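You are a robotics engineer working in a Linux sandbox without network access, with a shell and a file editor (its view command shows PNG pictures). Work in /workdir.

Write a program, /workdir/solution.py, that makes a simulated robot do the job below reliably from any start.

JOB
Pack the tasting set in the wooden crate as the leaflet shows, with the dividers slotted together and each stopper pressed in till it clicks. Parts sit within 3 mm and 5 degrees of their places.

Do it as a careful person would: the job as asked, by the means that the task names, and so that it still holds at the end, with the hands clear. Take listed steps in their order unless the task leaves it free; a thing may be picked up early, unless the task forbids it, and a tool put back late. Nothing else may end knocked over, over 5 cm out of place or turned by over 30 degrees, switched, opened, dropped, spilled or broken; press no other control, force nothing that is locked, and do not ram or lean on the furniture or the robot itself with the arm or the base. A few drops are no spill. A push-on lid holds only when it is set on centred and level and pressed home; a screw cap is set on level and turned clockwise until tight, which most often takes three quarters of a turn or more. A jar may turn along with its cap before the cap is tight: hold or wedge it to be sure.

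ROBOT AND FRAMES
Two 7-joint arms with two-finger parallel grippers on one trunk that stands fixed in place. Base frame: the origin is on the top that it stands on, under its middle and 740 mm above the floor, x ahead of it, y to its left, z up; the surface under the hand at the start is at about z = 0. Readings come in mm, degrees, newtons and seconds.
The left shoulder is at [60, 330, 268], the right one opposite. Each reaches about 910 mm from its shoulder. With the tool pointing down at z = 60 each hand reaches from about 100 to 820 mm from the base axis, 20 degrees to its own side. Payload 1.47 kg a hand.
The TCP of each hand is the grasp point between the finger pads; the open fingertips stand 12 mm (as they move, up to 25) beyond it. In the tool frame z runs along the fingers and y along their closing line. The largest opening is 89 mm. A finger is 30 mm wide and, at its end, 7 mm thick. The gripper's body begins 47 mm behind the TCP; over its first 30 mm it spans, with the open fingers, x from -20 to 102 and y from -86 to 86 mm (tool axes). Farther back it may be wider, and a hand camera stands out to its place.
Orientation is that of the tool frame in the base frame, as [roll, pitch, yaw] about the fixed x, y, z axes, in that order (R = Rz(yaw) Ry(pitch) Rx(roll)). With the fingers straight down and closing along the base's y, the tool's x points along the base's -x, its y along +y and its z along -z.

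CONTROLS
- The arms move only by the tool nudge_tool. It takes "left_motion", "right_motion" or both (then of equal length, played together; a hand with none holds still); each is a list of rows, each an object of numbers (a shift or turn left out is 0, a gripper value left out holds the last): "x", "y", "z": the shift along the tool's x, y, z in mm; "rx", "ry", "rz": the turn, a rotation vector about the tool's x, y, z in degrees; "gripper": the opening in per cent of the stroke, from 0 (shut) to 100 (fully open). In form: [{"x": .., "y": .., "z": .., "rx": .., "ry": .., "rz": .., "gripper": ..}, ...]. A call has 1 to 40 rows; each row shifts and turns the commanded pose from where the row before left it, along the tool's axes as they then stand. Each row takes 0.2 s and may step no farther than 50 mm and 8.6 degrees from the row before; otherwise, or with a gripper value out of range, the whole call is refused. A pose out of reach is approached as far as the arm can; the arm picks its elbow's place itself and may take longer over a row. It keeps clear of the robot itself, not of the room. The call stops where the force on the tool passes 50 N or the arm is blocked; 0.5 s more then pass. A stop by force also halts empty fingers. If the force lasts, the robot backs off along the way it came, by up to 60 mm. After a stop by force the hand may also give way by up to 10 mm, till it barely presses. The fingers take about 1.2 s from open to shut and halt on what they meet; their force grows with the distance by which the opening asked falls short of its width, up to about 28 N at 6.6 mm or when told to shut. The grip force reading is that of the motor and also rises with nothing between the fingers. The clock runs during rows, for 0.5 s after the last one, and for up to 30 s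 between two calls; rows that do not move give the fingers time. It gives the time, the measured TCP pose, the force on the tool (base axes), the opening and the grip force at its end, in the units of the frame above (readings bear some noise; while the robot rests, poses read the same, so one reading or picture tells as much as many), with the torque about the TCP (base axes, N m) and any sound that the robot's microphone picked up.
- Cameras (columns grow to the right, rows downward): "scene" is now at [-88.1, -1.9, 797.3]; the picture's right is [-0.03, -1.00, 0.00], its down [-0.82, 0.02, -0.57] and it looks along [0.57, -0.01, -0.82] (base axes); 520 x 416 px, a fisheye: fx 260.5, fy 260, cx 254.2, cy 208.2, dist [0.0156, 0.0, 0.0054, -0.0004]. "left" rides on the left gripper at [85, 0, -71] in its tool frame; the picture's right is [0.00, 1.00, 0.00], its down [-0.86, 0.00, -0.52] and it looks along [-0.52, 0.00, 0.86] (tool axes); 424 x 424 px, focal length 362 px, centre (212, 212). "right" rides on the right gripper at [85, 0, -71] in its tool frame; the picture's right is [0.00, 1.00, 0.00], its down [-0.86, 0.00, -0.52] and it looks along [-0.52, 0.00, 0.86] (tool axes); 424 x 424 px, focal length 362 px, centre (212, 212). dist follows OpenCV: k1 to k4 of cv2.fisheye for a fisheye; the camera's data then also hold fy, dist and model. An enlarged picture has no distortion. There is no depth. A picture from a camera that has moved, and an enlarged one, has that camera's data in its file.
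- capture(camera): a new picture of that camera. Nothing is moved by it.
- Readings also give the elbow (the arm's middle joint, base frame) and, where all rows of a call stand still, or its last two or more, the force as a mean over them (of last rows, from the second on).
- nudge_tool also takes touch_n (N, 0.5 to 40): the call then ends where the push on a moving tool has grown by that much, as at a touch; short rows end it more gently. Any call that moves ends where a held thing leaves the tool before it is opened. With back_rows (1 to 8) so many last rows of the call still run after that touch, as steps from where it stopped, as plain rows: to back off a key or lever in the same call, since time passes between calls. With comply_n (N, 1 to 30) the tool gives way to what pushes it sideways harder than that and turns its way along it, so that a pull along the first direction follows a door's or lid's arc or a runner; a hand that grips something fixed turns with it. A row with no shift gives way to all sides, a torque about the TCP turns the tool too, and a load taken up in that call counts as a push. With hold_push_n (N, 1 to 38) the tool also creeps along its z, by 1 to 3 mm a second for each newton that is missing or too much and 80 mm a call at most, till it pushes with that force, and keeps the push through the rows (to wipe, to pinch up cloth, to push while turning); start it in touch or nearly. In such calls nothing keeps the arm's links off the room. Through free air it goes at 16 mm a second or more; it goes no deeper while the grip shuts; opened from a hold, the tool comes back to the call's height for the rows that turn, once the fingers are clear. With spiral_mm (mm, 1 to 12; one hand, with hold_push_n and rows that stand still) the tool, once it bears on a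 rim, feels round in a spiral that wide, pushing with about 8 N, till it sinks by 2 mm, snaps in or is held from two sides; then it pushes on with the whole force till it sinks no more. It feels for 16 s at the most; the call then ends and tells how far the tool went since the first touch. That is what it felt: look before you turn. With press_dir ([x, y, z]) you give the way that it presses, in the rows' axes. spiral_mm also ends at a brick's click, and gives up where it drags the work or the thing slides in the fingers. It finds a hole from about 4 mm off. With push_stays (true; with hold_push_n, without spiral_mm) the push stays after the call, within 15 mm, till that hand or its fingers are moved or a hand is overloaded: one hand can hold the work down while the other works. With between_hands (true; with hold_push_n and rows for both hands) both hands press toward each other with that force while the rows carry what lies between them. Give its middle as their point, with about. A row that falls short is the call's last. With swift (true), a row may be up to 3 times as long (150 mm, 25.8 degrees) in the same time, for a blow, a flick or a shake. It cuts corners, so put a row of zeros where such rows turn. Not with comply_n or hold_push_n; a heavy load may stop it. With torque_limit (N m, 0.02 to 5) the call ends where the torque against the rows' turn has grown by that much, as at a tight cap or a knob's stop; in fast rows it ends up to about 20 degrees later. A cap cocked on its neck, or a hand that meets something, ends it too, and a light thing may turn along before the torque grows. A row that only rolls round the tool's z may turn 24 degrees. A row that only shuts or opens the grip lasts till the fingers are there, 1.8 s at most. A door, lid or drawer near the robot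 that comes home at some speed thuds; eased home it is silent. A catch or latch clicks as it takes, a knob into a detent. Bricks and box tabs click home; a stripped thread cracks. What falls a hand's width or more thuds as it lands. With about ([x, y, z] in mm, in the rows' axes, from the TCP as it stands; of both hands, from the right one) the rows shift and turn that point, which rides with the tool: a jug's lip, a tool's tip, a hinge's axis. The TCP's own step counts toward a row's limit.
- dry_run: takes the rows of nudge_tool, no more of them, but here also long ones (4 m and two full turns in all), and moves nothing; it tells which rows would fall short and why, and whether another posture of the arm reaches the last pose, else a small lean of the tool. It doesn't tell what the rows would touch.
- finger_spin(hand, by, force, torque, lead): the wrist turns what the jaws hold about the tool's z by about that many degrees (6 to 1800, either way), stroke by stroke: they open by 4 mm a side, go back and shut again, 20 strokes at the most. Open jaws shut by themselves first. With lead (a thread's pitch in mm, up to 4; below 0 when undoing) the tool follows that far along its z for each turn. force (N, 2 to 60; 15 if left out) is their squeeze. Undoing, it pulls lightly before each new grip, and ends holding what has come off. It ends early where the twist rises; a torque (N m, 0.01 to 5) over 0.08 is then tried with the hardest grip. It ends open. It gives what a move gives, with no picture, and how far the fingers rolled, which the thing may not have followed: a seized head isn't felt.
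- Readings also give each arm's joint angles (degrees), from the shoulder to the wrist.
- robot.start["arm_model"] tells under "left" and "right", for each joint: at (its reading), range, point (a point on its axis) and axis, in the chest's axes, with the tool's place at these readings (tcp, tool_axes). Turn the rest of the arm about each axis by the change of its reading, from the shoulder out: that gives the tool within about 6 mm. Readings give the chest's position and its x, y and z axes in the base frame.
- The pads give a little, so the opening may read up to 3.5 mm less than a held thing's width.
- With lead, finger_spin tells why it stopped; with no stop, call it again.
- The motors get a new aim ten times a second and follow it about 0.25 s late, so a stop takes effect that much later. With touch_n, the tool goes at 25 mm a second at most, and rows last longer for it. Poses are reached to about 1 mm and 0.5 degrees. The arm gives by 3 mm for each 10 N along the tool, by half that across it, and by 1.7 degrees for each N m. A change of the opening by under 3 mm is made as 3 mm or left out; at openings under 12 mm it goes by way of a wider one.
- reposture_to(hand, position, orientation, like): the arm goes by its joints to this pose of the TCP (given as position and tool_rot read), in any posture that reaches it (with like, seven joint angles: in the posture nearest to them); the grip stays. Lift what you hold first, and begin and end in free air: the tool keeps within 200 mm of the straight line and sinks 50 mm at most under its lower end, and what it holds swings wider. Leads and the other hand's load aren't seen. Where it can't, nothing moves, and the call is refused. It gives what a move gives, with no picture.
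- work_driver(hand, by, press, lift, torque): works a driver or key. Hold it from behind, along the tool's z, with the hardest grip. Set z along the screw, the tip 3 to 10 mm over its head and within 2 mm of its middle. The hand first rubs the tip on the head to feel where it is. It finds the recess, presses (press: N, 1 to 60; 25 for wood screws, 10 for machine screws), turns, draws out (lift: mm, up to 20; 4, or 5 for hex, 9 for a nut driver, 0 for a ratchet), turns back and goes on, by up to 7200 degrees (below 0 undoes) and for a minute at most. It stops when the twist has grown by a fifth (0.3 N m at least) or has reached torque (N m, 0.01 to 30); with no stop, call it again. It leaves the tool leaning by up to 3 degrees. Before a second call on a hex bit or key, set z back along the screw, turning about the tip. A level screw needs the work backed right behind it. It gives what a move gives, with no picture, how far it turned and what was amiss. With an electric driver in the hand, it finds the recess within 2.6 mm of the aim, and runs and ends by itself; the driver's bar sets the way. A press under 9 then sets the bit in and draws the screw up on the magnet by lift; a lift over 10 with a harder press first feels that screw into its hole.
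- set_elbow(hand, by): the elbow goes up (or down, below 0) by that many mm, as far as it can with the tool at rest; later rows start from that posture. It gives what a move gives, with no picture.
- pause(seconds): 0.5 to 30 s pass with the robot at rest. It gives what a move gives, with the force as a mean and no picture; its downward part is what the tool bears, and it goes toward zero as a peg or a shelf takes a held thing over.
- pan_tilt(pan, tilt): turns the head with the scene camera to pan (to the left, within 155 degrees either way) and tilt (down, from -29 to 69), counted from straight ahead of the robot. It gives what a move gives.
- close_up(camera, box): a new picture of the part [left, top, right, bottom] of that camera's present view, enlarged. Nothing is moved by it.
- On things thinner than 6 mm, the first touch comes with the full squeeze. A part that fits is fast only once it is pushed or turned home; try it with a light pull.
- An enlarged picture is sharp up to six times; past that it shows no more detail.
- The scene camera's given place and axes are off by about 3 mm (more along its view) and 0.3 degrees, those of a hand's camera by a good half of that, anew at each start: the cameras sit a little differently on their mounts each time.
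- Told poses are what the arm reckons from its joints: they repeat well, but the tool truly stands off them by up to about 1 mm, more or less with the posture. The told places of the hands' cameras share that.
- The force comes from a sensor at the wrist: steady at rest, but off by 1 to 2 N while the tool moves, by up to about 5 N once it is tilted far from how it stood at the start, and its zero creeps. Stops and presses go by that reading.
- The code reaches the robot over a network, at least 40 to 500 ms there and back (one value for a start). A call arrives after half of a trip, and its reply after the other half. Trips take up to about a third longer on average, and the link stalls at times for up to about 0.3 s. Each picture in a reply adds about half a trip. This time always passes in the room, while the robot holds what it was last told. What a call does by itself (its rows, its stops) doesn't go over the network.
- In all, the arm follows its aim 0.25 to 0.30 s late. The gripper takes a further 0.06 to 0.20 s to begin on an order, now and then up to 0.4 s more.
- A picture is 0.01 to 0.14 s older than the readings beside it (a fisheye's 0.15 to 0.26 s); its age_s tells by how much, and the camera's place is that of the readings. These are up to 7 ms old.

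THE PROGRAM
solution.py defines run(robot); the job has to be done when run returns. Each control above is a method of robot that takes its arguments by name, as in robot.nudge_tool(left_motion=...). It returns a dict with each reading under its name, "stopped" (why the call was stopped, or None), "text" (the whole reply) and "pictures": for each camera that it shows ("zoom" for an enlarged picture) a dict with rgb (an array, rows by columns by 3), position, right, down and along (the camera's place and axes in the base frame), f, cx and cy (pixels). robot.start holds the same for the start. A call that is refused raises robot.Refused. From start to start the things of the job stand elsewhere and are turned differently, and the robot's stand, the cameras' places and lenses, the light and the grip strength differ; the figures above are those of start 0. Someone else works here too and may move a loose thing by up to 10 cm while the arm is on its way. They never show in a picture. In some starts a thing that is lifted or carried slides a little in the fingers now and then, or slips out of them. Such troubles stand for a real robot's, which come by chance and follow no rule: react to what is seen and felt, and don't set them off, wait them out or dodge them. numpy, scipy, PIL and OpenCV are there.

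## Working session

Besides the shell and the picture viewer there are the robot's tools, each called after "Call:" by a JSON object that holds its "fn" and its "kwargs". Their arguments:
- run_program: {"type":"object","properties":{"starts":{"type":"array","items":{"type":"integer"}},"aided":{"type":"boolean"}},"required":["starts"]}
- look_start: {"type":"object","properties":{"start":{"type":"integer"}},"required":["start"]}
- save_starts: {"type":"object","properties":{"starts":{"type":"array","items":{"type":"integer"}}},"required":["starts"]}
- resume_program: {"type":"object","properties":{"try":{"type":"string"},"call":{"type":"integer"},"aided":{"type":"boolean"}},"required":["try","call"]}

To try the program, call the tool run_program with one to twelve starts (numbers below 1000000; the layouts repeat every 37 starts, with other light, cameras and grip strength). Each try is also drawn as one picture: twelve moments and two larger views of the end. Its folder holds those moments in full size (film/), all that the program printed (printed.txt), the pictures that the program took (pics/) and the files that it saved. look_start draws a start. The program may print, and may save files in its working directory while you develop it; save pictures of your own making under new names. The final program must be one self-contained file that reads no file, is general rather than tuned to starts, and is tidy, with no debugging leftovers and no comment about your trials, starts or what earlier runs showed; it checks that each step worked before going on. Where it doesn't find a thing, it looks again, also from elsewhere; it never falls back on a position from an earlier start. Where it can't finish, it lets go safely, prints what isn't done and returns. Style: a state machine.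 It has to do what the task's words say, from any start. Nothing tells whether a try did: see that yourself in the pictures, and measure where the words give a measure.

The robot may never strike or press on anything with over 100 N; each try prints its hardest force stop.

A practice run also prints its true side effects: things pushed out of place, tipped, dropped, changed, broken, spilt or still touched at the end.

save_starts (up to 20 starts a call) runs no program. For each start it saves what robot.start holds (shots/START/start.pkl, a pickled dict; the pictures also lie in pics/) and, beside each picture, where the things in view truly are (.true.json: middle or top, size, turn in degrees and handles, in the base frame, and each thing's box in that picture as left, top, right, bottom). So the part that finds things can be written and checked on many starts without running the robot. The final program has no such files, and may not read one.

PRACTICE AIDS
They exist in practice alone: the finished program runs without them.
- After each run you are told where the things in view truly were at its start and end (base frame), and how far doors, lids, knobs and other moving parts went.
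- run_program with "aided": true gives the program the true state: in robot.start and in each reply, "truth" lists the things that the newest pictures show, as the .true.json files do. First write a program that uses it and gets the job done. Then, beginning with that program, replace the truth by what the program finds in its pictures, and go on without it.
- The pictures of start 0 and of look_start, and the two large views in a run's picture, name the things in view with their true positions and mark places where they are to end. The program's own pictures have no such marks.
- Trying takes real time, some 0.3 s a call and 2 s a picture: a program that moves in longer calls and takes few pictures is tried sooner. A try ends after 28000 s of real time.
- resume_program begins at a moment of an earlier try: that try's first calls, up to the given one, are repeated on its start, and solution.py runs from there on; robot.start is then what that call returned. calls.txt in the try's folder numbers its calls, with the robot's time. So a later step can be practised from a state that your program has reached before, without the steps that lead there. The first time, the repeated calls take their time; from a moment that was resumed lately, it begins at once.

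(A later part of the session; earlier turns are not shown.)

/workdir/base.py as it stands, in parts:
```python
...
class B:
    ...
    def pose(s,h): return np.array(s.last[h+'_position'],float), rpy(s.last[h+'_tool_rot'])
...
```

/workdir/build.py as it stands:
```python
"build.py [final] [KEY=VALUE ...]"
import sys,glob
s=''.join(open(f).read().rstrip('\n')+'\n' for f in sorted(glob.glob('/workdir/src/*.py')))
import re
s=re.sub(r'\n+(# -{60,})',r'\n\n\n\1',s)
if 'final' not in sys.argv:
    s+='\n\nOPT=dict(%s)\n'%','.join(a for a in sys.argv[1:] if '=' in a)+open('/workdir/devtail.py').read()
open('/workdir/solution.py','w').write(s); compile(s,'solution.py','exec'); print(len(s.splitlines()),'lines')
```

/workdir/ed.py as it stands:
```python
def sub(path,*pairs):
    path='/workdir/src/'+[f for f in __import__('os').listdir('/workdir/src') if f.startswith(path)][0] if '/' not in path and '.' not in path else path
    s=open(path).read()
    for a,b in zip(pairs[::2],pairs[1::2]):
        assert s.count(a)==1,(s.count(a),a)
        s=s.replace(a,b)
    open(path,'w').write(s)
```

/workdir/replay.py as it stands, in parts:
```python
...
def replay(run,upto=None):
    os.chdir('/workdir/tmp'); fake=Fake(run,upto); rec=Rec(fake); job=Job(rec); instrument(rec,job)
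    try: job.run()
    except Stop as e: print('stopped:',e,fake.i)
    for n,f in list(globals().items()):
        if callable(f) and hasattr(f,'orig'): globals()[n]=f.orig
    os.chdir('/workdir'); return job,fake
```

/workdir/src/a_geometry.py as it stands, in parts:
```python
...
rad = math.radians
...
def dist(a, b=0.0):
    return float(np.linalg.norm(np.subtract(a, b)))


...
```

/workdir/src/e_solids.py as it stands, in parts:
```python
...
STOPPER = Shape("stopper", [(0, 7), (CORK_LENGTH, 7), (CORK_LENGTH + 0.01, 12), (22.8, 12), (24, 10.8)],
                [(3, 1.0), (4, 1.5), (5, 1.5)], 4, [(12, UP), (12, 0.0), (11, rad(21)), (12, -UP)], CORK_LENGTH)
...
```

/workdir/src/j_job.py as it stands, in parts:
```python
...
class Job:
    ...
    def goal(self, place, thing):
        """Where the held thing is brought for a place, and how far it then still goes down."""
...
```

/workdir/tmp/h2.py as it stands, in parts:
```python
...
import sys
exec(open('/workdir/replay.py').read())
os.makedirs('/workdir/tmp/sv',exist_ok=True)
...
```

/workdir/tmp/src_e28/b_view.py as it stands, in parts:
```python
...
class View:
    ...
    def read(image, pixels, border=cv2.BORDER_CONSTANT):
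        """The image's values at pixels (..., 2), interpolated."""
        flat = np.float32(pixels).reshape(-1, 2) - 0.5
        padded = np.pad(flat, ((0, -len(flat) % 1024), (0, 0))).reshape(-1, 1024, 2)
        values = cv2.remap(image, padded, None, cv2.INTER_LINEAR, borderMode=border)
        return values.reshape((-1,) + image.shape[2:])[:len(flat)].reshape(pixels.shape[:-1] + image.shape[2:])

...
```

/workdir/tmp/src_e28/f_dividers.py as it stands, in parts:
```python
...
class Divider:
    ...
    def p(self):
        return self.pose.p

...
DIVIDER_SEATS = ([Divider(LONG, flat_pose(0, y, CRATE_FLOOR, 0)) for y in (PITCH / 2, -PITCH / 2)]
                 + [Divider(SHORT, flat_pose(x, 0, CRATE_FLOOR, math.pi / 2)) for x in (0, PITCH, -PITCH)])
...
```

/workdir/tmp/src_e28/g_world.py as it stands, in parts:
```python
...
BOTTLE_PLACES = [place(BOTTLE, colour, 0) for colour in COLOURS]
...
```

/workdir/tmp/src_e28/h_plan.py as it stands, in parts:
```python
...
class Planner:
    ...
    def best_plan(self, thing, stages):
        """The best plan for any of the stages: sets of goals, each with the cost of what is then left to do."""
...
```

Call:
{"fn": "run_program", "kwargs": {"starts": [180,182,184,210,179,174,176,177], "aided": true}}

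```text
start 180: the program ran to its end; ended at 2325 s after 1401 calls; force stops 0; side effects: none; picture: runs/039_start180/film.png
truly, at the start (base frame, mm): wooden crate middle [365.0, 30.0, 35.0], turned -90.0 degrees; long divider middle [405.0, 298.0, 32.0], turned -90.0 degrees; long divider middle [445.0, 298.0, 32.0], turned -90.0 degrees; short divider middle [285.0, 290.0, 32.0], turned -90.0 degrees; short divider middle [325.0, 290.0, 32.0], turned -90.0 degrees; short divider middle [365.0, 290.0, 32.0], turned -90.0 degrees; blue bottle middle [406.0, -449.0, 23.0], turned -11.0 degrees; blue shot glass middle [250.0, -149.0, 39.0], turned -14.0 degrees; blue shot glass middle [564.0, -305.0, 19.0], turned 88.0 degrees; blue shot glass middle [426.0, -284.0, 39.0], turned -154.0 degrees; green bottle middle [494.0, -428.0, 22.0], turned -1.0 degrees; green shot glass middle [151.0, -221.0, 19.0], turned -85.0 degrees; green shot glass middle [357.0, -142.0, 39.0], turned 90.0 degrees; green shot glass middle [444.0, -206.0, 39.0], turned 90.0 degrees; orange bottle middle [151.0, -385.0, 48.0], turned -138.0 degrees; orange shot glass middle [444.0, -142.0, 39.0], turned 90.0 degrees
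truly, at the end (base frame, mm): wooden crate middle [366.0, 31.0, 35.0], turned -90.0 degrees; long divider middle [394.0, 32.0, 38.0], turned -90.0 degrees; long divider middle [337.0, 31.0, 38.0], turned -90.0 degrees; short divider middle [365.0, 88.0, 38.0], turned -180.0 degrees; short divider middle [366.0, 31.0, 38.0], turned -180.0 degrees; short divider middle [367.0, -25.0, 38.0], turned -180.0 degrees; blue bottle middle [424.0, 116.0, 63.0], turned -56.0 degrees; blue shot glass middle [424.0, 59.0, 45.0], turned -14.0 degrees; blue shot glass middle [424.0, -53.0, 45.0], turned 24.0 degrees; blue shot glass middle [424.0, 3.0, 45.0], turned -154.0 degrees; green bottle middle [365.0, 118.0, 63.0], turned -48.0 degrees; green shot glass middle [367.0, -54.0, 45.0], turned -109.0 degrees; green shot glass middle [366.0, 60.0, 45.0], turned 150.0 degrees; green shot glass middle [367.0, 3.0, 45.0], turned 75.0 degrees; orange bottle middle [308.0, 118.0, 63.0], turned -138.0 degrees; orange shot glass middle [309.0, 59.0, 45.0], turned 165.0 degrees
Trouble in state take: stopped in row 4 (right hand): the held thing left the tool; the commanded pose is now the measured one
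Trouble in state choose: nothing of this step can be reached
Trouble in state choose: nothing of this step can be reached
Trouble in state choose: nothing of this step can be reached
Trouble in state set_down: the blue glass lands on something
Trouble in state take: stopped in row 5 (right hand): the held thing left the tool; the commanded pose is now the measured one
Not done: stopper of the orange bottle not clicked in
calls 1401 clock 2325.4 cpu 162

start 182: the program ran to its end; ended at 1795 s after 1120 calls; force stops 0; side effects: none; picture: runs/039_start182/film.png
truly, at the start (base frame, mm): wooden crate middle [365.0, 30.0, 35.0], turned -90.0 degrees; long divider middle [405.0, 298.0, 32.0], turned -90.0 degrees; long divider middle [445.0, 298.0, 32.0], turned -90.0 degrees; short divider middle [285.0, 290.0, 32.0], turned -90.0 degrees; short divider middle [325.0, 290.0, 32.0], turned -90.0 degrees; short divider middle [365.0, 290.0, 32.0], turned -90.0 degrees; blue bottle middle [357.0, -334.0, 57.0], turned 90.0 degrees; blue shot glass middle [163.0, -161.0, 30.0], turned -84.0 degrees; blue shot glass middle [357.0, -206.0, 39.0], turned 90.0 degrees; blue shot glass middle [444.0, -270.0, 39.0], turned 90.0 degrees; green bottle middle [418.0, -431.0, 22.0], turned -6.0 degrees; green shot glass middle [270.0, -270.0, 39.0], turned 90.0 degrees; green shot glass middle [357.0, -142.0, 39.0], turned 90.0 degrees; green shot glass middle [496.0, -214.0, 39.0], turned 178.0 degrees; orange bottle middle [208.0, -340.0, 57.0], turned -103.0 degrees; orange shot glass middle [444.0, -142.0, 39.0], turned 90.0 degrees
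truly, at the end (base frame, mm): wooden crate middle [368.0, 30.0, 35.0], turned -90.0 degrees; long divider middle [397.0, 30.0, 38.0], turned -90.0 degrees; long divider middle [340.0, 29.0, 38.0], turned -90.0 degrees; short divider middle [368.0, 86.0, 38.0], turned -180.0 degrees; short divider middle [369.0, 30.0, 38.0], turned 180.0 degrees; short divider middle [369.0, -27.0, 38.0], turned -180.0 degrees; blue bottle middle [426.0, 116.0, 63.0], turned 90.0 degrees; blue shot glass middle [425.0, 1.0, 45.0], turned 21.0 degrees; blue shot glass middle [426.0, 58.0, 45.0], turned -165.0 degrees; blue shot glass middle [426.0, -56.0, 45.0], turned 165.0 degrees; green bottle middle [367.0, 115.0, 63.0], turned 41.0 degrees; green shot glass middle [369.0, -57.0, 45.0], turned 45.0 degrees; green shot glass middle [368.0, 58.0, 45.0], turned 105.0 degrees; green shot glass middle [369.0, 2.0, 45.0], turned 162.0 degrees; orange bottle middle [313.0, 115.0, 63.0], turned -103.0 degrees; orange shot glass middle [311.0, 59.0, 45.0], turned 91.0 degrees
Trouble in state take: the fingers didn't get hold of the orange glass
The tasting set is packed.
calls 1120 clock 1795.0 cpu 60

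start 184: the program ran to its end; ended at 1947 s after 1051 calls; force stops 0; side effects: none; picture: runs/039_start184/film.png
truly, at the start (base frame, mm): wooden crate middle [365.0, 130.0, 35.0], turned -90.0 degrees; long divider middle [405.0, 398.0, 32.0], turned -90.0 degrees; long divider middle [445.0, 398.0, 32.0], turned -90.0 degrees; short divider middle [285.0, 390.0, 32.0], turned -90.0 degrees; short divider middle [325.0, 390.0, 32.0], turned -90.0 degrees; short divider middle [365.0, 390.0, 32.0], turned -90.0 degrees; blue bottle middle [377.0, -348.0, 26.0], turned -86.0 degrees; blue shot glass middle [155.0, -77.0, 19.0], turned 94.0 degrees; blue shot glass middle [357.0, -106.0, 39.0], turned 90.0 degrees; blue shot glass middle [444.0, -170.0, 39.0], turned 90.0 degrees; green bottle middle [492.0, -240.0, 57.0], turned -19.0 degrees; green shot glass middle [268.0, -45.0, 39.0], turned -168.0 degrees; green shot glass middle [357.0, -42.0, 39.0], turned 90.0 degrees; green shot glass middle [444.0, -106.0, 39.0], turned 90.0 degrees; orange bottle middle [270.0, -234.0, 57.0], turned 90.0 degrees; orange shot glass middle [444.0, -42.0, 39.0], turned 90.0 degrees
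truly, at the end (base frame, mm): wooden crate middle [366.0, 131.0, 35.0], turned -90.0 degrees; long divider middle [395.0, 130.0, 38.0], turned -90.0 degrees; long divider middle [338.0, 130.0, 38.0], turned -90.0 degrees; short divider middle [367.0, 187.0, 38.0], turned 180.0 degrees; short divider middle [367.0, 130.0, 38.0], turned -180.0 degrees; short divider middle [367.0, 73.0, 38.0], turned 180.0 degrees; blue bottle middle [425.0, 216.0, 63.0], turned -79.0 degrees; blue shot glass middle [422.0, 46.0, 45.0], turned -58.0 degrees; blue shot glass middle [423.0, 158.0, 45.0], turned 90.0 degrees; blue shot glass middle [424.0, 101.0, 45.0], turned 91.0 degrees; green bottle middle [366.0, 216.0, 63.0], turned -19.0 degrees; green shot glass middle [365.0, 101.0, 45.0], turned -169.0 degrees; green shot glass middle [366.0, 158.0, 45.0], turned 90.0 degrees; green shot glass middle [366.0, 45.0, 45.0], turned 105.0 degrees; orange bottle middle [310.0, 217.0, 63.0], turned 90.0 degrees; orange shot glass middle [310.0, 159.0, 45.0], turned 45.0 degrees
The tasting set is packed.
calls 1051 clock 1946.6 cpu 50

start 210: the program ran to its end; ended at 2256 s after 1377 calls; force stops 0; side effects: none; picture: runs/039_start210/film.png
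truly, at the start (base frame, mm): wooden crate middle [365.0, 80.0, 35.0], turned -90.0 degrees; long divider middle [405.0, 348.0, 32.0], turned -90.0 degrees; long divider middle [445.0, 348.0, 32.0], turned -90.0 degrees; short divider middle [285.0, 340.0, 32.0], turned -90.0 degrees; short divider middle [325.0, 340.0, 32.0], turned -90.0 degrees; short divider middle [365.0, 340.0, 32.0], turned -90.0 degrees; blue bottle middle [386.0, -395.0, 27.0], turned 179.0 degrees; blue shot glass middle [242.0, -127.0, 39.0], turned 87.0 degrees; blue shot glass middle [357.0, -156.0, 39.0], turned 90.0 degrees; blue shot glass middle [463.0, -276.0, 39.0], turned -99.0 degrees; green bottle middle [503.0, -212.0, 57.0], turned 11.0 degrees; green shot glass middle [150.0, -236.0, 20.0], turned 109.0 degrees; green shot glass middle [357.0, -92.0, 39.0], turned 90.0 degrees; green shot glass middle [444.0, -156.0, 39.0], turned 90.0 degrees; orange bottle middle [249.0, -375.0, 22.0], turned 176.0 degrees; orange shot glass middle [444.0, -92.0, 39.0], turned 90.0 degrees
truly, at the end (base frame, mm): wooden crate middle [368.0, 80.0, 35.0], turned -90.0 degrees; long divider middle [397.0, 81.0, 38.0], turned -90.0 degrees; long divider middle [340.0, 81.0, 38.0], turned -90.0 degrees; short divider middle [369.0, 138.0, 38.0], turned 180.0 degrees; short divider middle [369.0, 81.0, 38.0], turned 180.0 degrees; short divider middle [368.0, 24.0, 38.0], turned -180.0 degrees; blue bottle middle [426.0, 168.0, 63.0], turned 146.0 degrees; blue shot glass middle [425.0, 53.0, 45.0], turned 102.0 degrees; blue shot glass middle [425.0, 109.0, 45.0], turned 90.0 degrees; blue shot glass middle [426.0, -5.0, 45.0], turned -9.0 degrees; green bottle middle [368.0, 167.0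, 63.0], turned 10.0 degrees; green shot glass middle [368.0, -5.0, 45.0], turned 18.0 degrees; green shot glass middle [368.0, 109.0, 45.0], turned 69.0 degrees; green shot glass middle [367.0, 53.0, 45.0], turned 75.0 degrees; orange bottle middle [310.0, 166.0, 63.0], turned 77.0 degrees; orange shot glass middle [311.0, 109.0, 45.0], turned 90.0 degrees
Trouble in state choose: nothing of this step can be reached
Trouble in state choose: nothing of this step can be reached
Trouble in state choose: nothing of this step can be reached
Trouble in state choose: nothing of this step can be reached
Trouble in state take: the fingers didn't get hold of the green glass
Not done: stopper of the orange bottle not clicked in, stopper of the green bottle not clicked in
calls 1377 clock 2255.5 cpu 291

start 179: the program ran to its end; ended at 1667 s after 1090 calls; force stops 0; side effects: none; picture: runs/039_start179/film.png
truly, at the start (base frame, mm): wooden crate middle [315.0, 80.0, 35.0], turned -90.0 degrees; long divider middle [355.0, 348.0, 32.0], turned -90.0 degrees; long divider middle [395.0, 348.0, 32.0], turned -90.0 degrees; short divider middle [235.0, 340.0, 32.0], turned -90.0 degrees; short divider middle [275.0, 340.0, 32.0], turned -90.0 degrees; short divider middle [315.0, 340.0, 32.0], turned -90.0 degrees; blue bottle middle [320.0, -304.0, 57.0], turned 139.0 degrees; blue shot glass middle [220.0, -92.0, 39.0], turned 90.0 degrees; blue shot glass middle [307.0, -156.0, 39.0], turned 90.0 degrees; blue shot glass middle [394.0, -220.0, 39.0], turned 90.0 degrees; green bottle middle [477.0, -371.0, 22.0], turned 24.0 degrees; green shot glass middle [110.0, -168.0, 19.0], turned 81.0 degrees; green shot glass middle [307.0,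 -92.0, 39.0], turned 90.0 degrees; green shot glass middle [505.0, -204.0, 19.0], turned 101.0 degrees; orange bottle middle [160.0, -389.0, 22.0], turned -2.0 degrees; orange shot glass middle [409.0, -127.0, 39.0], turned 110.0 degrees
truly, at the end (base frame, mm): wooden crate middle [316.0, 81.0, 35.0], turned -90.0 degrees; long divider middle [345.0, 81.0, 38.0], turned -90.0 degrees; long divider middle [288.0, 81.0, 38.0], turned -90.0 degrees; short divider middle [317.0, 137.0, 38.0], turned 180.0 degrees; short divider middle [317.0, 80.0, 38.0], turned -180.0 degrees; short divider middle [317.0, 24.0, 38.0], turned 180.0 degrees; blue bottle middle [373.0, 166.0, 63.0], turned 139.0 degrees; blue shot glass middle [373.0, 109.0, 45.0], turned 90.0 degrees; blue shot glass middle [374.0, 53.0, 45.0], turned 75.0 degrees; blue shot glass middle [374.0, -6.0, 45.0], turned 90.0 degrees; green bottle middle [317.0, 167.0, 63.0], turned -18.0 degrees; green shot glass middle [316.0, 53.0, 45.0], turned 87.0 degrees; green shot glass middle [317.0, 109.0, 45.0], turned 90.0 degrees; green shot glass middle [317.0, -5.0, 45.0], turned -162.0 degrees; orange bottle middle [261.0, 168.0, 63.0], turned 48.0 degrees; orange shot glass middle [260.0, 110.0, 45.0], turned 109.0 degrees
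The tasting set is packed.
calls 1090 clock 1666.6 cpu 70

start 174: the program ran to its end; ended at 1866 s after 1085 calls; force stops 0; side effects: none; picture: runs/039_start174/film.png
truly, at the start (base frame, mm): wooden crate middle [365.0, 30.0, 35.0], turned -90.0 degrees; long divider middle [405.0, 298.0, 32.0], turned -90.0 degrees; long divider middle [445.0, 298.0, 32.0], turned -90.0 degrees; short divider middle [285.0, 290.0, 32.0], turned -90.0 degrees; short divider middle [325.0, 290.0, 32.0], turned -90.0 degrees; short divider middle [365.0, 290.0, 32.0], turned -90.0 degrees; blue bottle middle [566.0, -343.0, 22.0], turned 93.0 degrees; blue shot glass middle [182.0, -194.0, 34.0], turned 76.0 degrees; blue shot glass middle [357.0, -206.0, 39.0], turned 90.0 degrees; blue shot glass middle [444.0, -270.0, 39.0], turned 90.0 degrees; green bottle middle [431.0, -345.0, 57.0], turned 110.0 degrees; green shot glass middle [270.0, -270.0, 39.0], turned 90.0 degrees; green shot glass middle [357.0, -142.0, 39.0], turned 90.0 degrees; green shot glass middle [444.0, -206.0, 39.0], turned 90.0 degrees; orange bottle middle [270.0, -334.0, 57.0], turned 90.0 degrees; orange shot glass middle [444.0, -142.0, 39.0], turned 90.0 degrees
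truly, at the end (base frame, mm): wooden crate middle [366.0, 30.0, 35.0], turned -90.0 degrees; long divider middle [395.0, 30.0, 38.0], turned -90.0 degrees; long divider middle [338.0, 30.0, 38.0], turned -90.0 degrees; short divider middle [367.0, 87.0, 38.0], turned -180.0 degrees; short divider middle [367.0, 30.0, 38.0], turned -180.0 degrees; short divider middle [367.0, -27.0, 38.0], turned -180.0 degrees; blue bottle middle [425.0, 117.0, 63.0], turned -65.0 degrees; blue shot glass middle [424.0, -55.0, 45.0], turned -10.0 degrees; blue shot glass middle [424.0, 59.0, 45.0], turned 90.0 degrees; blue shot glass middle [424.0, 2.0, 45.0], turned 105.0 degrees; green bottle middle [368.0, 118.0, 63.0], turned 111.0 degrees; green shot glass middle [367.0, -55.0, 45.0], turned 90.0 degrees; green shot glass middle [368.0, 58.0, 45.0], turned 135.0 degrees; green shot glass middle [368.0, 2.0, 45.0], turned 75.0 degrees; orange bottle middle [310.0, 115.0, 63.0], turned 87.0 degrees; orange shot glass middle [310.0, 58.0, 45.0], turned 150.0 degrees
Trouble in state take: the stopper isn't seen where it was
The tasting set is packed.
calls 1085 clock 1865.6 cpu 58

start 176: the program ran to its end; ended at 2123 s after 1332 calls; force stops 0; side effects: none; picture: runs/039_start176/film.png
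truly, at the start (base frame, mm): wooden crate middle [365.0, 150.0, 35.0], turned 0.0 degrees; long divider middle [405.0, 398.0, 32.0], turned -90.0 degrees; long divider middle [445.0, 398.0, 32.0], turned -90.0 degrees; short divider middle [285.0, 390.0, 32.0], turned -90.0 degrees; short divider middle [325.0, 390.0, 32.0], turned -90.0 degrees; short divider middle [365.0, 390.0, 32.0], turned -90.0 degrees; blue bottle middle [382.0, -257.0, 57.0], turned 169.0 degrees; blue shot glass middle [134.0, -57.0, 30.0], turned -173.0 degrees; blue shot glass middle [385.0, -104.0, 39.0], turned -80.0 degrees; blue shot glass middle [445.0, -320.0, 19.0], turned -9.0 degrees; green bottle middle [563.0, -177.0, 22.0], turned 93.0 degrees; green shot glass middle [156.0, -141.0, 30.0], turned 149.0 degrees; green shot glass middle [357.0, -42.0, 39.0], turned 90.0 degrees; green shot glass middle [444.0, -106.0, 39.0], turned 90.0 degrees; orange bottle middle [142.0, -241.0, 48.0], turned -115.0 degrees; orange shot glass middle [444.0, -42.0, 39.0], turned 90.0 degrees
truly, at the end (base frame, mm): wooden crate middle [365.0, 151.0, 35.0], turned 0.0 degrees; long divider middle [366.0, 122.0, 38.0], turned 180.0 degrees; long divider middle [366.0, 179.0, 38.0], turned 180.0 degrees; short divider middle [309.0, 151.0, 38.0], turned -90.0 degrees; short divider middle [366.0, 152.0, 38.0], turned -90.0 degrees; short divider middle [423.0, 151.0, 38.0], turned -90.0 degrees; blue bottle middle [281.0, 208.0, 63.0], turned 169.0 degrees; blue shot glass middle [395.0, 208.0, 45.0], turned 128.0 degrees; blue shot glass middle [338.0, 209.0, 45.0], turned -81.0 degrees; blue shot glass middle [451.0, 207.0, 45.0], turned 67.0 degrees; green bottle middle [280.0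, 153.0, 63.0], turned 18.0 degrees; green shot glass middle [452.0, 150.0, 45.0], turned 164.0 degrees; green shot glass middle [337.0, 151.0, 45.0], turned 90.0 degrees; green shot glass middle [393.0, 151.0, 45.0], turned 105.0 degrees; orange bottle middle [281.0, 95.0, 63.0], turned -115.0 degrees; orange shot glass middle [337.0, 94.0, 45.0], turned 90.0 degrees
Trouble in state take: stopped in row 5 (left hand): the held thing left the tool; the commanded pose is now the measured one
Trouble in state take: stopped in row 5 (right hand): the held thing left the tool; the commanded pose is now the measured one
Trouble in state seat_stopper: the stopper doesn't go in
The tasting set is packed.
calls 1332 clock 2122.6 cpu 71

start 177: the program ran to its end; ended at 2073 s after 1050 calls; force stops 0; side effects: none; picture: runs/039_start177/film.png
truly, at the start (base frame, mm): wooden crate middle [315.0, 130.0, 35.0], turned -90.0 degrees; long divider middle [355.0, 398.0, 32.0], turned -90.0 degrees; long divider middle [395.0, 398.0, 32.0], turned -90.0 degrees; short divider middle [235.0, 390.0, 32.0], turned -90.0 degrees; short divider middle [275.0, 390.0, 32.0], turned -90.0 degrees; short divider middle [315.0, 390.0, 32.0], turned -90.0 degrees; blue bottle middle [306.0, -267.0, 57.0], turned -148.0 degrees; blue shot glass middle [220.0, -42.0, 39.0], turned 90.0 degrees; blue shot glass middle [307.0, -106.0, 39.0], turned 90.0 degrees; blue shot glass middle [508.0, -200.0, 20.0], turned -105.0 degrees; green bottle middle [384.0, -247.0, 57.0], turned 77.0 degrees; green shot glass middle [95.0, -115.0, 20.0], turned 75.0 degrees; green shot glass middle [326.0, -47.0, 39.0], turned -5.0 degrees; green shot glass middle [377.0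, -136.0, 39.0], turned 150.0 degrees; orange bottle middle [203.0, -246.0, 57.0], turned 133.0 degrees; orange shot glass middle [394.0, -42.0, 39.0], turned 90.0 degrees
truly, at the end (base frame, mm): wooden crate middle [316.0, 130.0, 35.0], turned -90.0 degrees; long divider middle [345.0, 131.0, 38.0], turned -90.0 degrees; long divider middle [288.0, 131.0, 38.0], turned -90.0 degrees; short divider middle [317.0, 187.0, 38.0], turned -180.0 degrees; short divider middle [317.0, 130.0, 38.0], turned -180.0 degrees; short divider middle [316.0, 74.0, 38.0], turned -180.0 degrees; blue bottle middle [374.0, 217.0, 63.0], turned -27.0 degrees; blue shot glass middle [373.0, 159.0, 45.0], turned 90.0 degrees; blue shot glass middle [373.0, 102.0, 45.0], turned 91.0 degrees; blue shot glass middle [373.0, 45.0, 45.0], turned -94.0 degrees; green bottle middle [317.0, 217.0, 63.0], turned 77.0 degrees; green shot glass middle [315.0, 45.0, 45.0], turned -170.0 degrees; green shot glass middle [316.0, 159.0, 45.0], turned 40.0 degrees; green shot glass middle [316.0, 101.0, 45.0], turned 90.0 degrees; orange bottle middle [259.0, 217.0, 63.0], turned 133.0 degrees; orange shot glass middle [260.0, 159.0, 45.0], turned 150.0 degrees
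The tasting set is packed.
calls 1050 clock 2072.5 cpu 56
```

```bash
cd /workdir; for r in 039_start180 039_start210; do echo == $r; grep -n -E "stopper|TROUBLE" runs/$r/log.txt | grep -v -E "STATE|offset|shift" | cut -c1-210 | head -48; done
```

```text
== 039_start180
23:      stopper [157.9 -46.8  12. ] ax [0.0, 0.0, 1.0] q0.57  
24:      stopper [223.7 -76.5  21. ] ax [0.0, 0.0, 1.0] q0.50  
25:      stopper [226.1  90.9  28.6] ax [0.14, -0.9, 0.42] q0.51 
32:      stopper [157.3 -47.8  12. ] ax [0.0, 0.0, 1.0] q0.45  
33:      stopper [223.2 -78.2  21. ] ax [0.0, 0.0, 1.0] q0.44  
34:      stopper [226.2  85.   22.8] ax [-0.02, 0.03, 1.0] q0.50 
164:525/893 TROUBLE take stopped in row 4 (right hand): the held thing left the tool; the commanded pose is now the measured one
174:569/969   fit take_stock stopper [363.8 121.  110. ] ax [0.0, 0.0, 1.0] moved [-1.3  2.8  0. ] 0deg q0.19 
175:569/969   fit take_stock stopper [305.9 117.8 110. ] ax [0.0, 0.0, 1.0] moved [-1.3  0.8  0. ] 0deg q0.26 
178:      stopper [158.  -46.9  12. ] ax [0.0, 0.0, 1.0] q0.58  
179:      stopper [223.6 -76.7  21. ] ax [0.0, 0.0, 1.0] q0.52 
181:      stopper [157.2 -48.2  12. ] ax [0.0, 0.0, 1.0] q0.47  
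182:      stopper [223.2 -78.3  21. ] ax [0.0, 0.0, 1.0] q0.43 
195:632/1080   plan stopper [226.8  85.9  22.8] ax [-0.02, 0.03, 1.0] None
196:632/1080   plan stopper [223.2 -78.3  21. ] ax [0.0, 0.0, 1.0] right b0 w24 c0/2/0 lean 0/0 way [0. 0. 1.] to stopper [421.8 116.2 120. ] ax [0.0, 0.0, 1.0]
198:638/1098   fit track stopper [223.2 -78.7  21. ] ax [0.0, 0.0, 1.0] moved [-0.  -0.4  0. ] 0deg q0.53 
225:688/1164   plan stopper [226.8  85.9  22.8] ax [-0.02, 0.03, 1.0] None
226:688/1164   plan stopper [157.2 -48.2  12. ] ax [0.0, 0.0, 1.0] right b0 w24 c0/5/0 lean 0/0 way [0. 0. 1.] to stopper [364.3 117.5 120. ] ax [0.0, 0.0, 1.0]
228:696/1185   fit track stopper [157.1 -48.7  12. ] ax [0.0, 0.0, 1.0] moved [-0.1 -0.5  0. ] 0deg q0.62 
255:747/1252   plan stopper [226.8  85.9  22.8] ax [-0.02, 0.03, 1.0] None
256:747/1252   plan stopper [226.8  85.9  22.8] ax [-0.02, 0.03, 1.0] None
257:747/1252 TROUBLE choose nothing of this step can be reached
267:790/1339   fit take_stock stopper [305.4 118.5 110. ] ax [0.0, 0.0, 1.0] moved [-1.9  1.   0. ] 0deg q0.27 
270:790/1339   plan stopper [226.7  86.2  22.8] ax [-0.02, 0.03, 1.0] None
271:790/1339   plan stopper [226.7  86.2  22.8] ax [-0.02, 0.03, 1.0] None
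272:790/1339 TROUBLE choose nothing of this step can be reached
281:832/1425   fit take_stock stopper [305.1 118.2 110. ] ax [0.0, 0.0, 1.0] moved [-2.2  0.6  0. ] 0deg q0.28 
284:832/1425   plan stopper [226.9  86.1  22.8] ax [-0.02, 0.03, 1.0] None
285:832/1425   plan stopper [226.9  86.1  22.8] ax [-0.02, 0.03, 1.0] None
286:832/1425 TROUBLE choose nothing of this step can be reached
296:869/1503   fit take_stock stopper [305.4 117.4 110. ] ax [0.0, 0.0, 1.0] moved [-1.7 -0.1  0. ] 0deg q0.25 
427:1215/2005 TROUBLE set_down the blue glass lands on something
438:1256/2070 TROUBLE take stopped in row 5 (right hand): the held thing left the tool; the commanded pose is now the measured one
447:1298/2138   fit take_stock stopper [305.1 118.9 110. ] ax [0.0, 0.0, 1.0] moved [-2.1  1.3  0. ] 0deg q0.29 
== 039_start210
23:      stopper [189.  -14.8  12. ] ax [0.0, 0.0, 1.0] q0.54  
24:      stopper [228.4  81.   24. ] ax [0.0, 0.0, 1.0] q0.66  
25:      stopper [228.2 135.8  24. ] ax [0.0, 0.0, 1.0] q0.65 
31:      stopper [187.9 -16.   12. ] ax [0.0, 0.0, 1.0] q0.54  
32:      stopper [227.1  79.9  22.9] ax [-0.03, 0.03, 1.0] q0.60  
33:      stopper [226.8 135.1  22.8] ax [0.05, 0.01, 1.0] q0.58 
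205:659/1086   plan stopper [227.1  79.9  22.9] ax [-0.03, 0.03, 1.0] None
206:659/1086   plan stopper [226.8 135.1  22.8] ax [0.05, 0.01, 1.0] None
207:659/1086   plan stopper [187.9 -16.   12. ] ax [0.0, 0.0, 1.0] right b0 w24 c0/1/0 lean 0/0 way [0. 0. 1.] to stopper [424.4 166.4 120. ] ax [0.0, 0.0, 1.0]
209:667/1115   fit track stopper [188.1 -16.3  12. ] ax [0.0, 0.0, 1.0] moved [ 0.2 -0.2  0. ] 0deg q0.42 
237:716/1177   plan stopper [227.1  79.9  22.9] ax [-0.03, 0.03, 1.0] None
238:716/1177   plan stopper [226.8 135.1  22.8] ax [0.05, 0.01, 1.0] None
239:716/1177   plan stopper [227.1  79.9  22.9] ax [-0.03, 0.03, 1.0] None
240:716/1177   plan stopper [226.8 135.1  22.8] ax [0.05, 0.01, 1.0] None
241:716/1177   plan stopper [226.8 135.1  22.8] ax [0.05, 0.01, 1.0] None
242:716/1177   plan stopper [227.1  79.9  22.9] ax [-0.03, 0.03, 1.0] None
243:716/1177 TROUBLE choose nothing of this step can be reached
252:763/1280   fit take_stock stopper [368.6 170.5 110. ] ax [0.0, 0.0, 1.0] moved [-0.8  3.2  0. ] 0deg q0.25 
253:763/1280   fit take_stock stopper [310.1 169.6 110. ] ax [0.0, 0.0, 1.0] moved [-1.4  2.1  0. ] 0deg q0.29 
256:763/1280   plan stopper [228.4  80.7  22.9] ax [-0.03, 0.03, 1.0] None
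257:763/1280   plan stopper [227.7 135.9  22.8] ax [0.05, 0.01, 1.0] None
258:763/1280   plan stopper [228.4  80.7  22.9] ax [-0.03, 0.03, 1.0] None
259:763/1280   plan stopper [227.7 135.9  22.8] ax [0.05, 0.01, 1.0] None
260:763/1280   plan stopper [227.7 135.9  22.8] ax [0.05, 0.01, 1.0] None
261:763/1280   plan stopper [228.4  80.7  22.9] ax [-0.03, 0.03, 1.0] None
262:763/1280 TROUBLE choose nothing of this step can be reached
271:804/1373   fit take_stock stopper [367.4 170.7 110. ] ax [0.0, 0.0, 1.0] moved [-2.2  3.3  0. ] 0deg q0.25 
272:804/1373   fit take_stock stopper [311.1 170.8 110. ] ax [0.0, 0.0, 1.0] moved [-0.6  3.2  0. ] 0deg q0.32 
275:804/1373   plan stopper [228.4  81.   22.9] ax [-0.03, 0.03, 1.0] None
276:804/1373   plan stopper [227.8 135.9  22.8] ax [0.05, 0.01, 1.0] None
277:804/1373   plan stopper [228.4  81.   22.9] ax [-0.03, 0.03, 1.0] None
278:804/1373   plan stopper [227.8 135.9  22.8] ax [0.05, 0.01, 1.0] None
279:804/1373   plan stopper [227.8 135.9  22.8] ax [0.05, 0.01, 1.0] None
280:804/1373   plan stopper [228.4  81.   22.9] ax [-0.03, 0.03, 1.0] None
281:804/1373 TROUBLE choose nothing of this step can be reached
289:845/1466   fit take_stock stopper [367.5 170.4 110. ] ax [0.0, 0.0, 1.0] moved [-2.2  3.1  0. ] 0deg q0.25 
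290:845/1466   fit take_stock stopper [310.3 170.3 110. ] ax [0.0, 0.0, 1.0] moved [-1.5  2.8  0. ] 0deg q0.33 
293:845/1466   plan stopper [228.6  80.8  22.9] ax [-0.03, 0.03, 1.0] None
294:845/1466   plan stopper [227.9 135.9  22.8] ax [0.05, 0.01, 1.0] None
295:845/1466   plan stopper [228.6  80.8  22.9] ax [-0.03, 0.03, 1.0] None
296:845/1466   plan stopper [227.9 135.9  22.8] ax [0.05, 0.01, 1.0] None
297:845/1466   plan stopper [227.9 135.9  22.8] ax [0.05, 0.01, 1.0] None
298:845/1466   plan stopper [228.6  80.8  22.9] ax [-0.03, 0.03, 1.0] None
299:845/1466 TROUBLE choose nothing of this step can be reached
307:888/1561   fit take_stock stopper [367.9 170.5 110. ] ax [0.0, 0.0, 1.0] moved [-1.8  3.1  0. ] 0deg q0.26 
308:888/1561   fit take_stock stopper [311.9 170.7 110. ] ax [0.0, 0.0, 1.0] moved [0.2 3.  0. ] 0deg q0.34 
315:897/1578 TROUBLE take the fingers didn't get hold of the green glass
323:941/1644   fit take_stock stopper [367.7 170.3 110. ] ax [0.0, 0.0, 1.0] moved [-1.9  3.1  0. ] 0deg q0.24 
```

```bash
cd /workdir && grep -B32 "TROUBLE seat_stopper" runs/039_start176/log.txt | grep -v -E "STATE|REPOST|drift" | cut -c1-200; echo; grep -B12 "lands on" runs/039_start180/log.txt | grep -v -E "STATE|REPOST|drift" | cut -c1-200; echo;  grep -B5 "isn't seen" runs/039_start174/log.txt | grep -v -E "STATE|REPOST|drift" | cut -c1-200
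```

```text
771/1311   shift [-0.4 -0.6 -2.5] [280.5 152.8 145.6] F [-0.7 -2.6 23.1]
772/1313   shift [0.4 0.6 2.5] [280.2 151.4 147. ] F [ 0.6  0.4 -0.4]
777/1318   offset green bottle [-0.3  1.4] q0.49 err [-0.4 -0.2 -0.5] tilt 0
777/1318   plan stopper [ 554.7 -205.    11. ] ax [0.12, 0.98, 0.16] right b-45 w24 c3/11/16 lean 36/45 way [0. 0. 1.] to stopper [278.9  93.6 120. ] ax [0.0, 0.0, 1.0]
786/1335   fit track stopper [ 554.7 -203.8   11. ] ax [0.13, 0.98, 0.16] moved [-0.1  1.2  0. ] 0deg q0.50 
789/1342   gap 23.6
801/1354   offset orange bottle [-1.6 -1.7] q0.43 err [ 0.2 -0.4 -0.5] tilt 0
807/1365   lower 12.5 xy [ 0.  -0.4] F [0.5, 0.5, -0.1]
818/1373   offset orange bottle [-1.3 -2. ] q0.43 err [ 0.6 -0.6 -0.5] tilt 0
824/1384   lower 13.1 xy [0.4 0. ] F [0.5, 0.2, -0.4]
834/1391   offset orange bottle [-1.4 -1.9] q0.43 err [ 0.5 -0.6 -0.5] tilt 0
837/1399   lower 12.9 xy [-0.   0.1] F [0.6, 0.6, -0.2]
848/1407   offset orange bottle [-1.2 -2.1] q0.43 err [ 0.7 -0.8 -0.5] tilt 0
853/1417   lower 12.1 xy [ 0.5 -0.5] F [0.5, 0.2, -0.3]
862/1423   offset orange bottle [-0.8 -1.9] q0.43 err [ 1.1 -0.6 -0.5] tilt 0
866/1432   lower 13.6 xy [0.9 0.1] F [0.6, 0.1, -0.2]
875/1438   offset orange bottle [-1.3 -1.8] q0.43 err [ 0.5 -0.5 -0.5] tilt 0
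878/1446   lower 12.9 xy [0.8 0.1] F [0.5, 0.3, -0.3]
880/1448 TROUBLE seat_stopper the stopper doesn't go in

1186/1961   lower 0.1 xy [ 0.9 -0.3] F [-0.8, 0.0, 0.2]
1191/1965   crate sight_crate [366.5  32.7] -89.7 q0.66 [array([366.,  31.])]
1191/1965   offset green glass [0.8 1.4] q0.62 err [-0.4 -0.9 -0. ] tilt 0
1191/1965   plan blue glass [ 563.8 -303.4   19.8] ax [1.0, -0.04, 0.04] right b90 w42 c1/4/3 lean 2/4 way [0. 0. 1.] to blue glass [ 410. -280.   30.] ax [-0.0, -1.0, 0.07]
1197/1976   fit track blue glass [ 563.6 -304.5   19.8] ax [1.0, -0.04, 0.04] moved [-0.2 -1.1  0. ] 0deg q0.56 err [-0.4  0.5  0.8] tilt 87
1201/1984   gap 41.6
1210/1996   HELD blue glass [ 409.8 -280.1  100.1] ax [0.0, -1.0, 0.07] changed 0.2 err [-0.2  4.9  2.1] tilt 79 gap 40.8
1215/2005   lower 4.5 xy [-0.1 -0.7] F [-0.7, 0.0, -0.8]
1215/2005 TROUBLE set_down the blue glass lands on something

467/857   plan stopper [182.1 -44.7  13.2] ax [0.02, -0.0, 1.0] right b0 w24 c0/1/0 lean 1/0 way [0. 0. 1.] to stopper [424.1 116.5 120. ] ax [0.0, 0.0, 1.0]
474/866   fit track stopper [182.4 -44.4  13.2] ax [0.02, -0.0, 1.0] moved [0.4 0.2 0. ] 0deg q0.19 
475/866   fit track stopper [178.8 -44.9  13.2] ax [0.02, -0.0, 1.0] moved [-3.3 -0.3  0. ] 0deg q0.18 
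475/866 TROUBLE take the stopper isn't seen where it was
```

```bash
cd /workdir && cat > tmp/e32.py <<'EOF'
from ed import sub
sub('e','''    return (square, square_value) if square_value > 0.87 * value else (free, value)
''','''    if square and dist(free.p, square.p) < 2.5 and free.axis @ square.axis > math.cos(rad(6)):
        return square, max(value, square_value)
    return (square, square_value) if square_value > 0.87 * value else (free, value)
''')
sub('h','''for x in (0, 4, -4, 8, -8)] + [(16.5, x, 2.5, 7) for x in (12, -12)]}''','''for x in (0, 4, -4, 8, -8)] + [(21, 0, 4, 6), (16.5, 12, 2.5, 7), (16.5, -12, 2.5, 7)]}''')
EOF
PYTHONPATH=. python3 tmp/e32.py; cat > tmp/h9.py <<'EOF'
exec(open('/workdir/replay.py').read())
job,fake=replay('039_start210',110)
w=job.world
for s in w.loose:
    if s.shape is STOPPER: print(s.p,s.axis,s.fit)
b=BOTTLE_PLACES[0]; w.packed[b]=b; w.seated=list(DIVIDER_SEATS); w.dividers=[]
for s in w.loose:
    if s.shape is STOPPER:
        for dz in (0,-1.5,-3):
            t=replace(s,p=s.p+dz*Z); p=Planner(w,job.arms).best_plan(t,[(0,[job.goal(b,t)[0]])]); print(dz,p and (p.grasp.cost,p.pick.cost,p.pick.pose.p))
EOF
python3 tmp/h9.py
```

```text
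stopped: end 110
[187.9 -16.   12. ] [0. 0. 1.] 0.538566200986981
[227.3  80.2  24. ] [0. 0. 1.] 0.5969964618673
[227.3 135.3  24. ] [0. 0. 1.] 0.5815072752594528
0 (np.float64(0.0), np.float64(3.5235162836399123), array([187.9, -16. ,  39.1]))
-1.5 (np.float64(0.0), np.float64(3.5237518255821394), array([187.9, -16. ,  37.6]))
-3 (np.float64(0.0), np.float64(4.933942264480297), array([187.9, -16. ,  36.1]))
0 (np.float64(0.0), np.float64(6.696035575852231), array([227.3,  80.2,  51.1]))
-1.5 (np.float64(6.0), np.float64(3.3340598505914127), array([227.3,  80.2,  52.1]))
-3 (np.float64(6.0), np.float64(9.097022749236112), array([227.3,  80.2,  50.6]))
0 (np.float64(0.0), np.float64(6.648404590141213), array([227.3, 135.3,  51.1]))
-1.5 (np.float64(6.0), np.float64(3.2866576036845854), array([227.3, 135.3,  52.1]))
-3 (np.float64(6.0), np.float64(9.049277272392837), array([227.3, 135.3,  50.6]))
```

```bash
cd /workdir && python3 build.py most=10
```

```text
2832 lines
```

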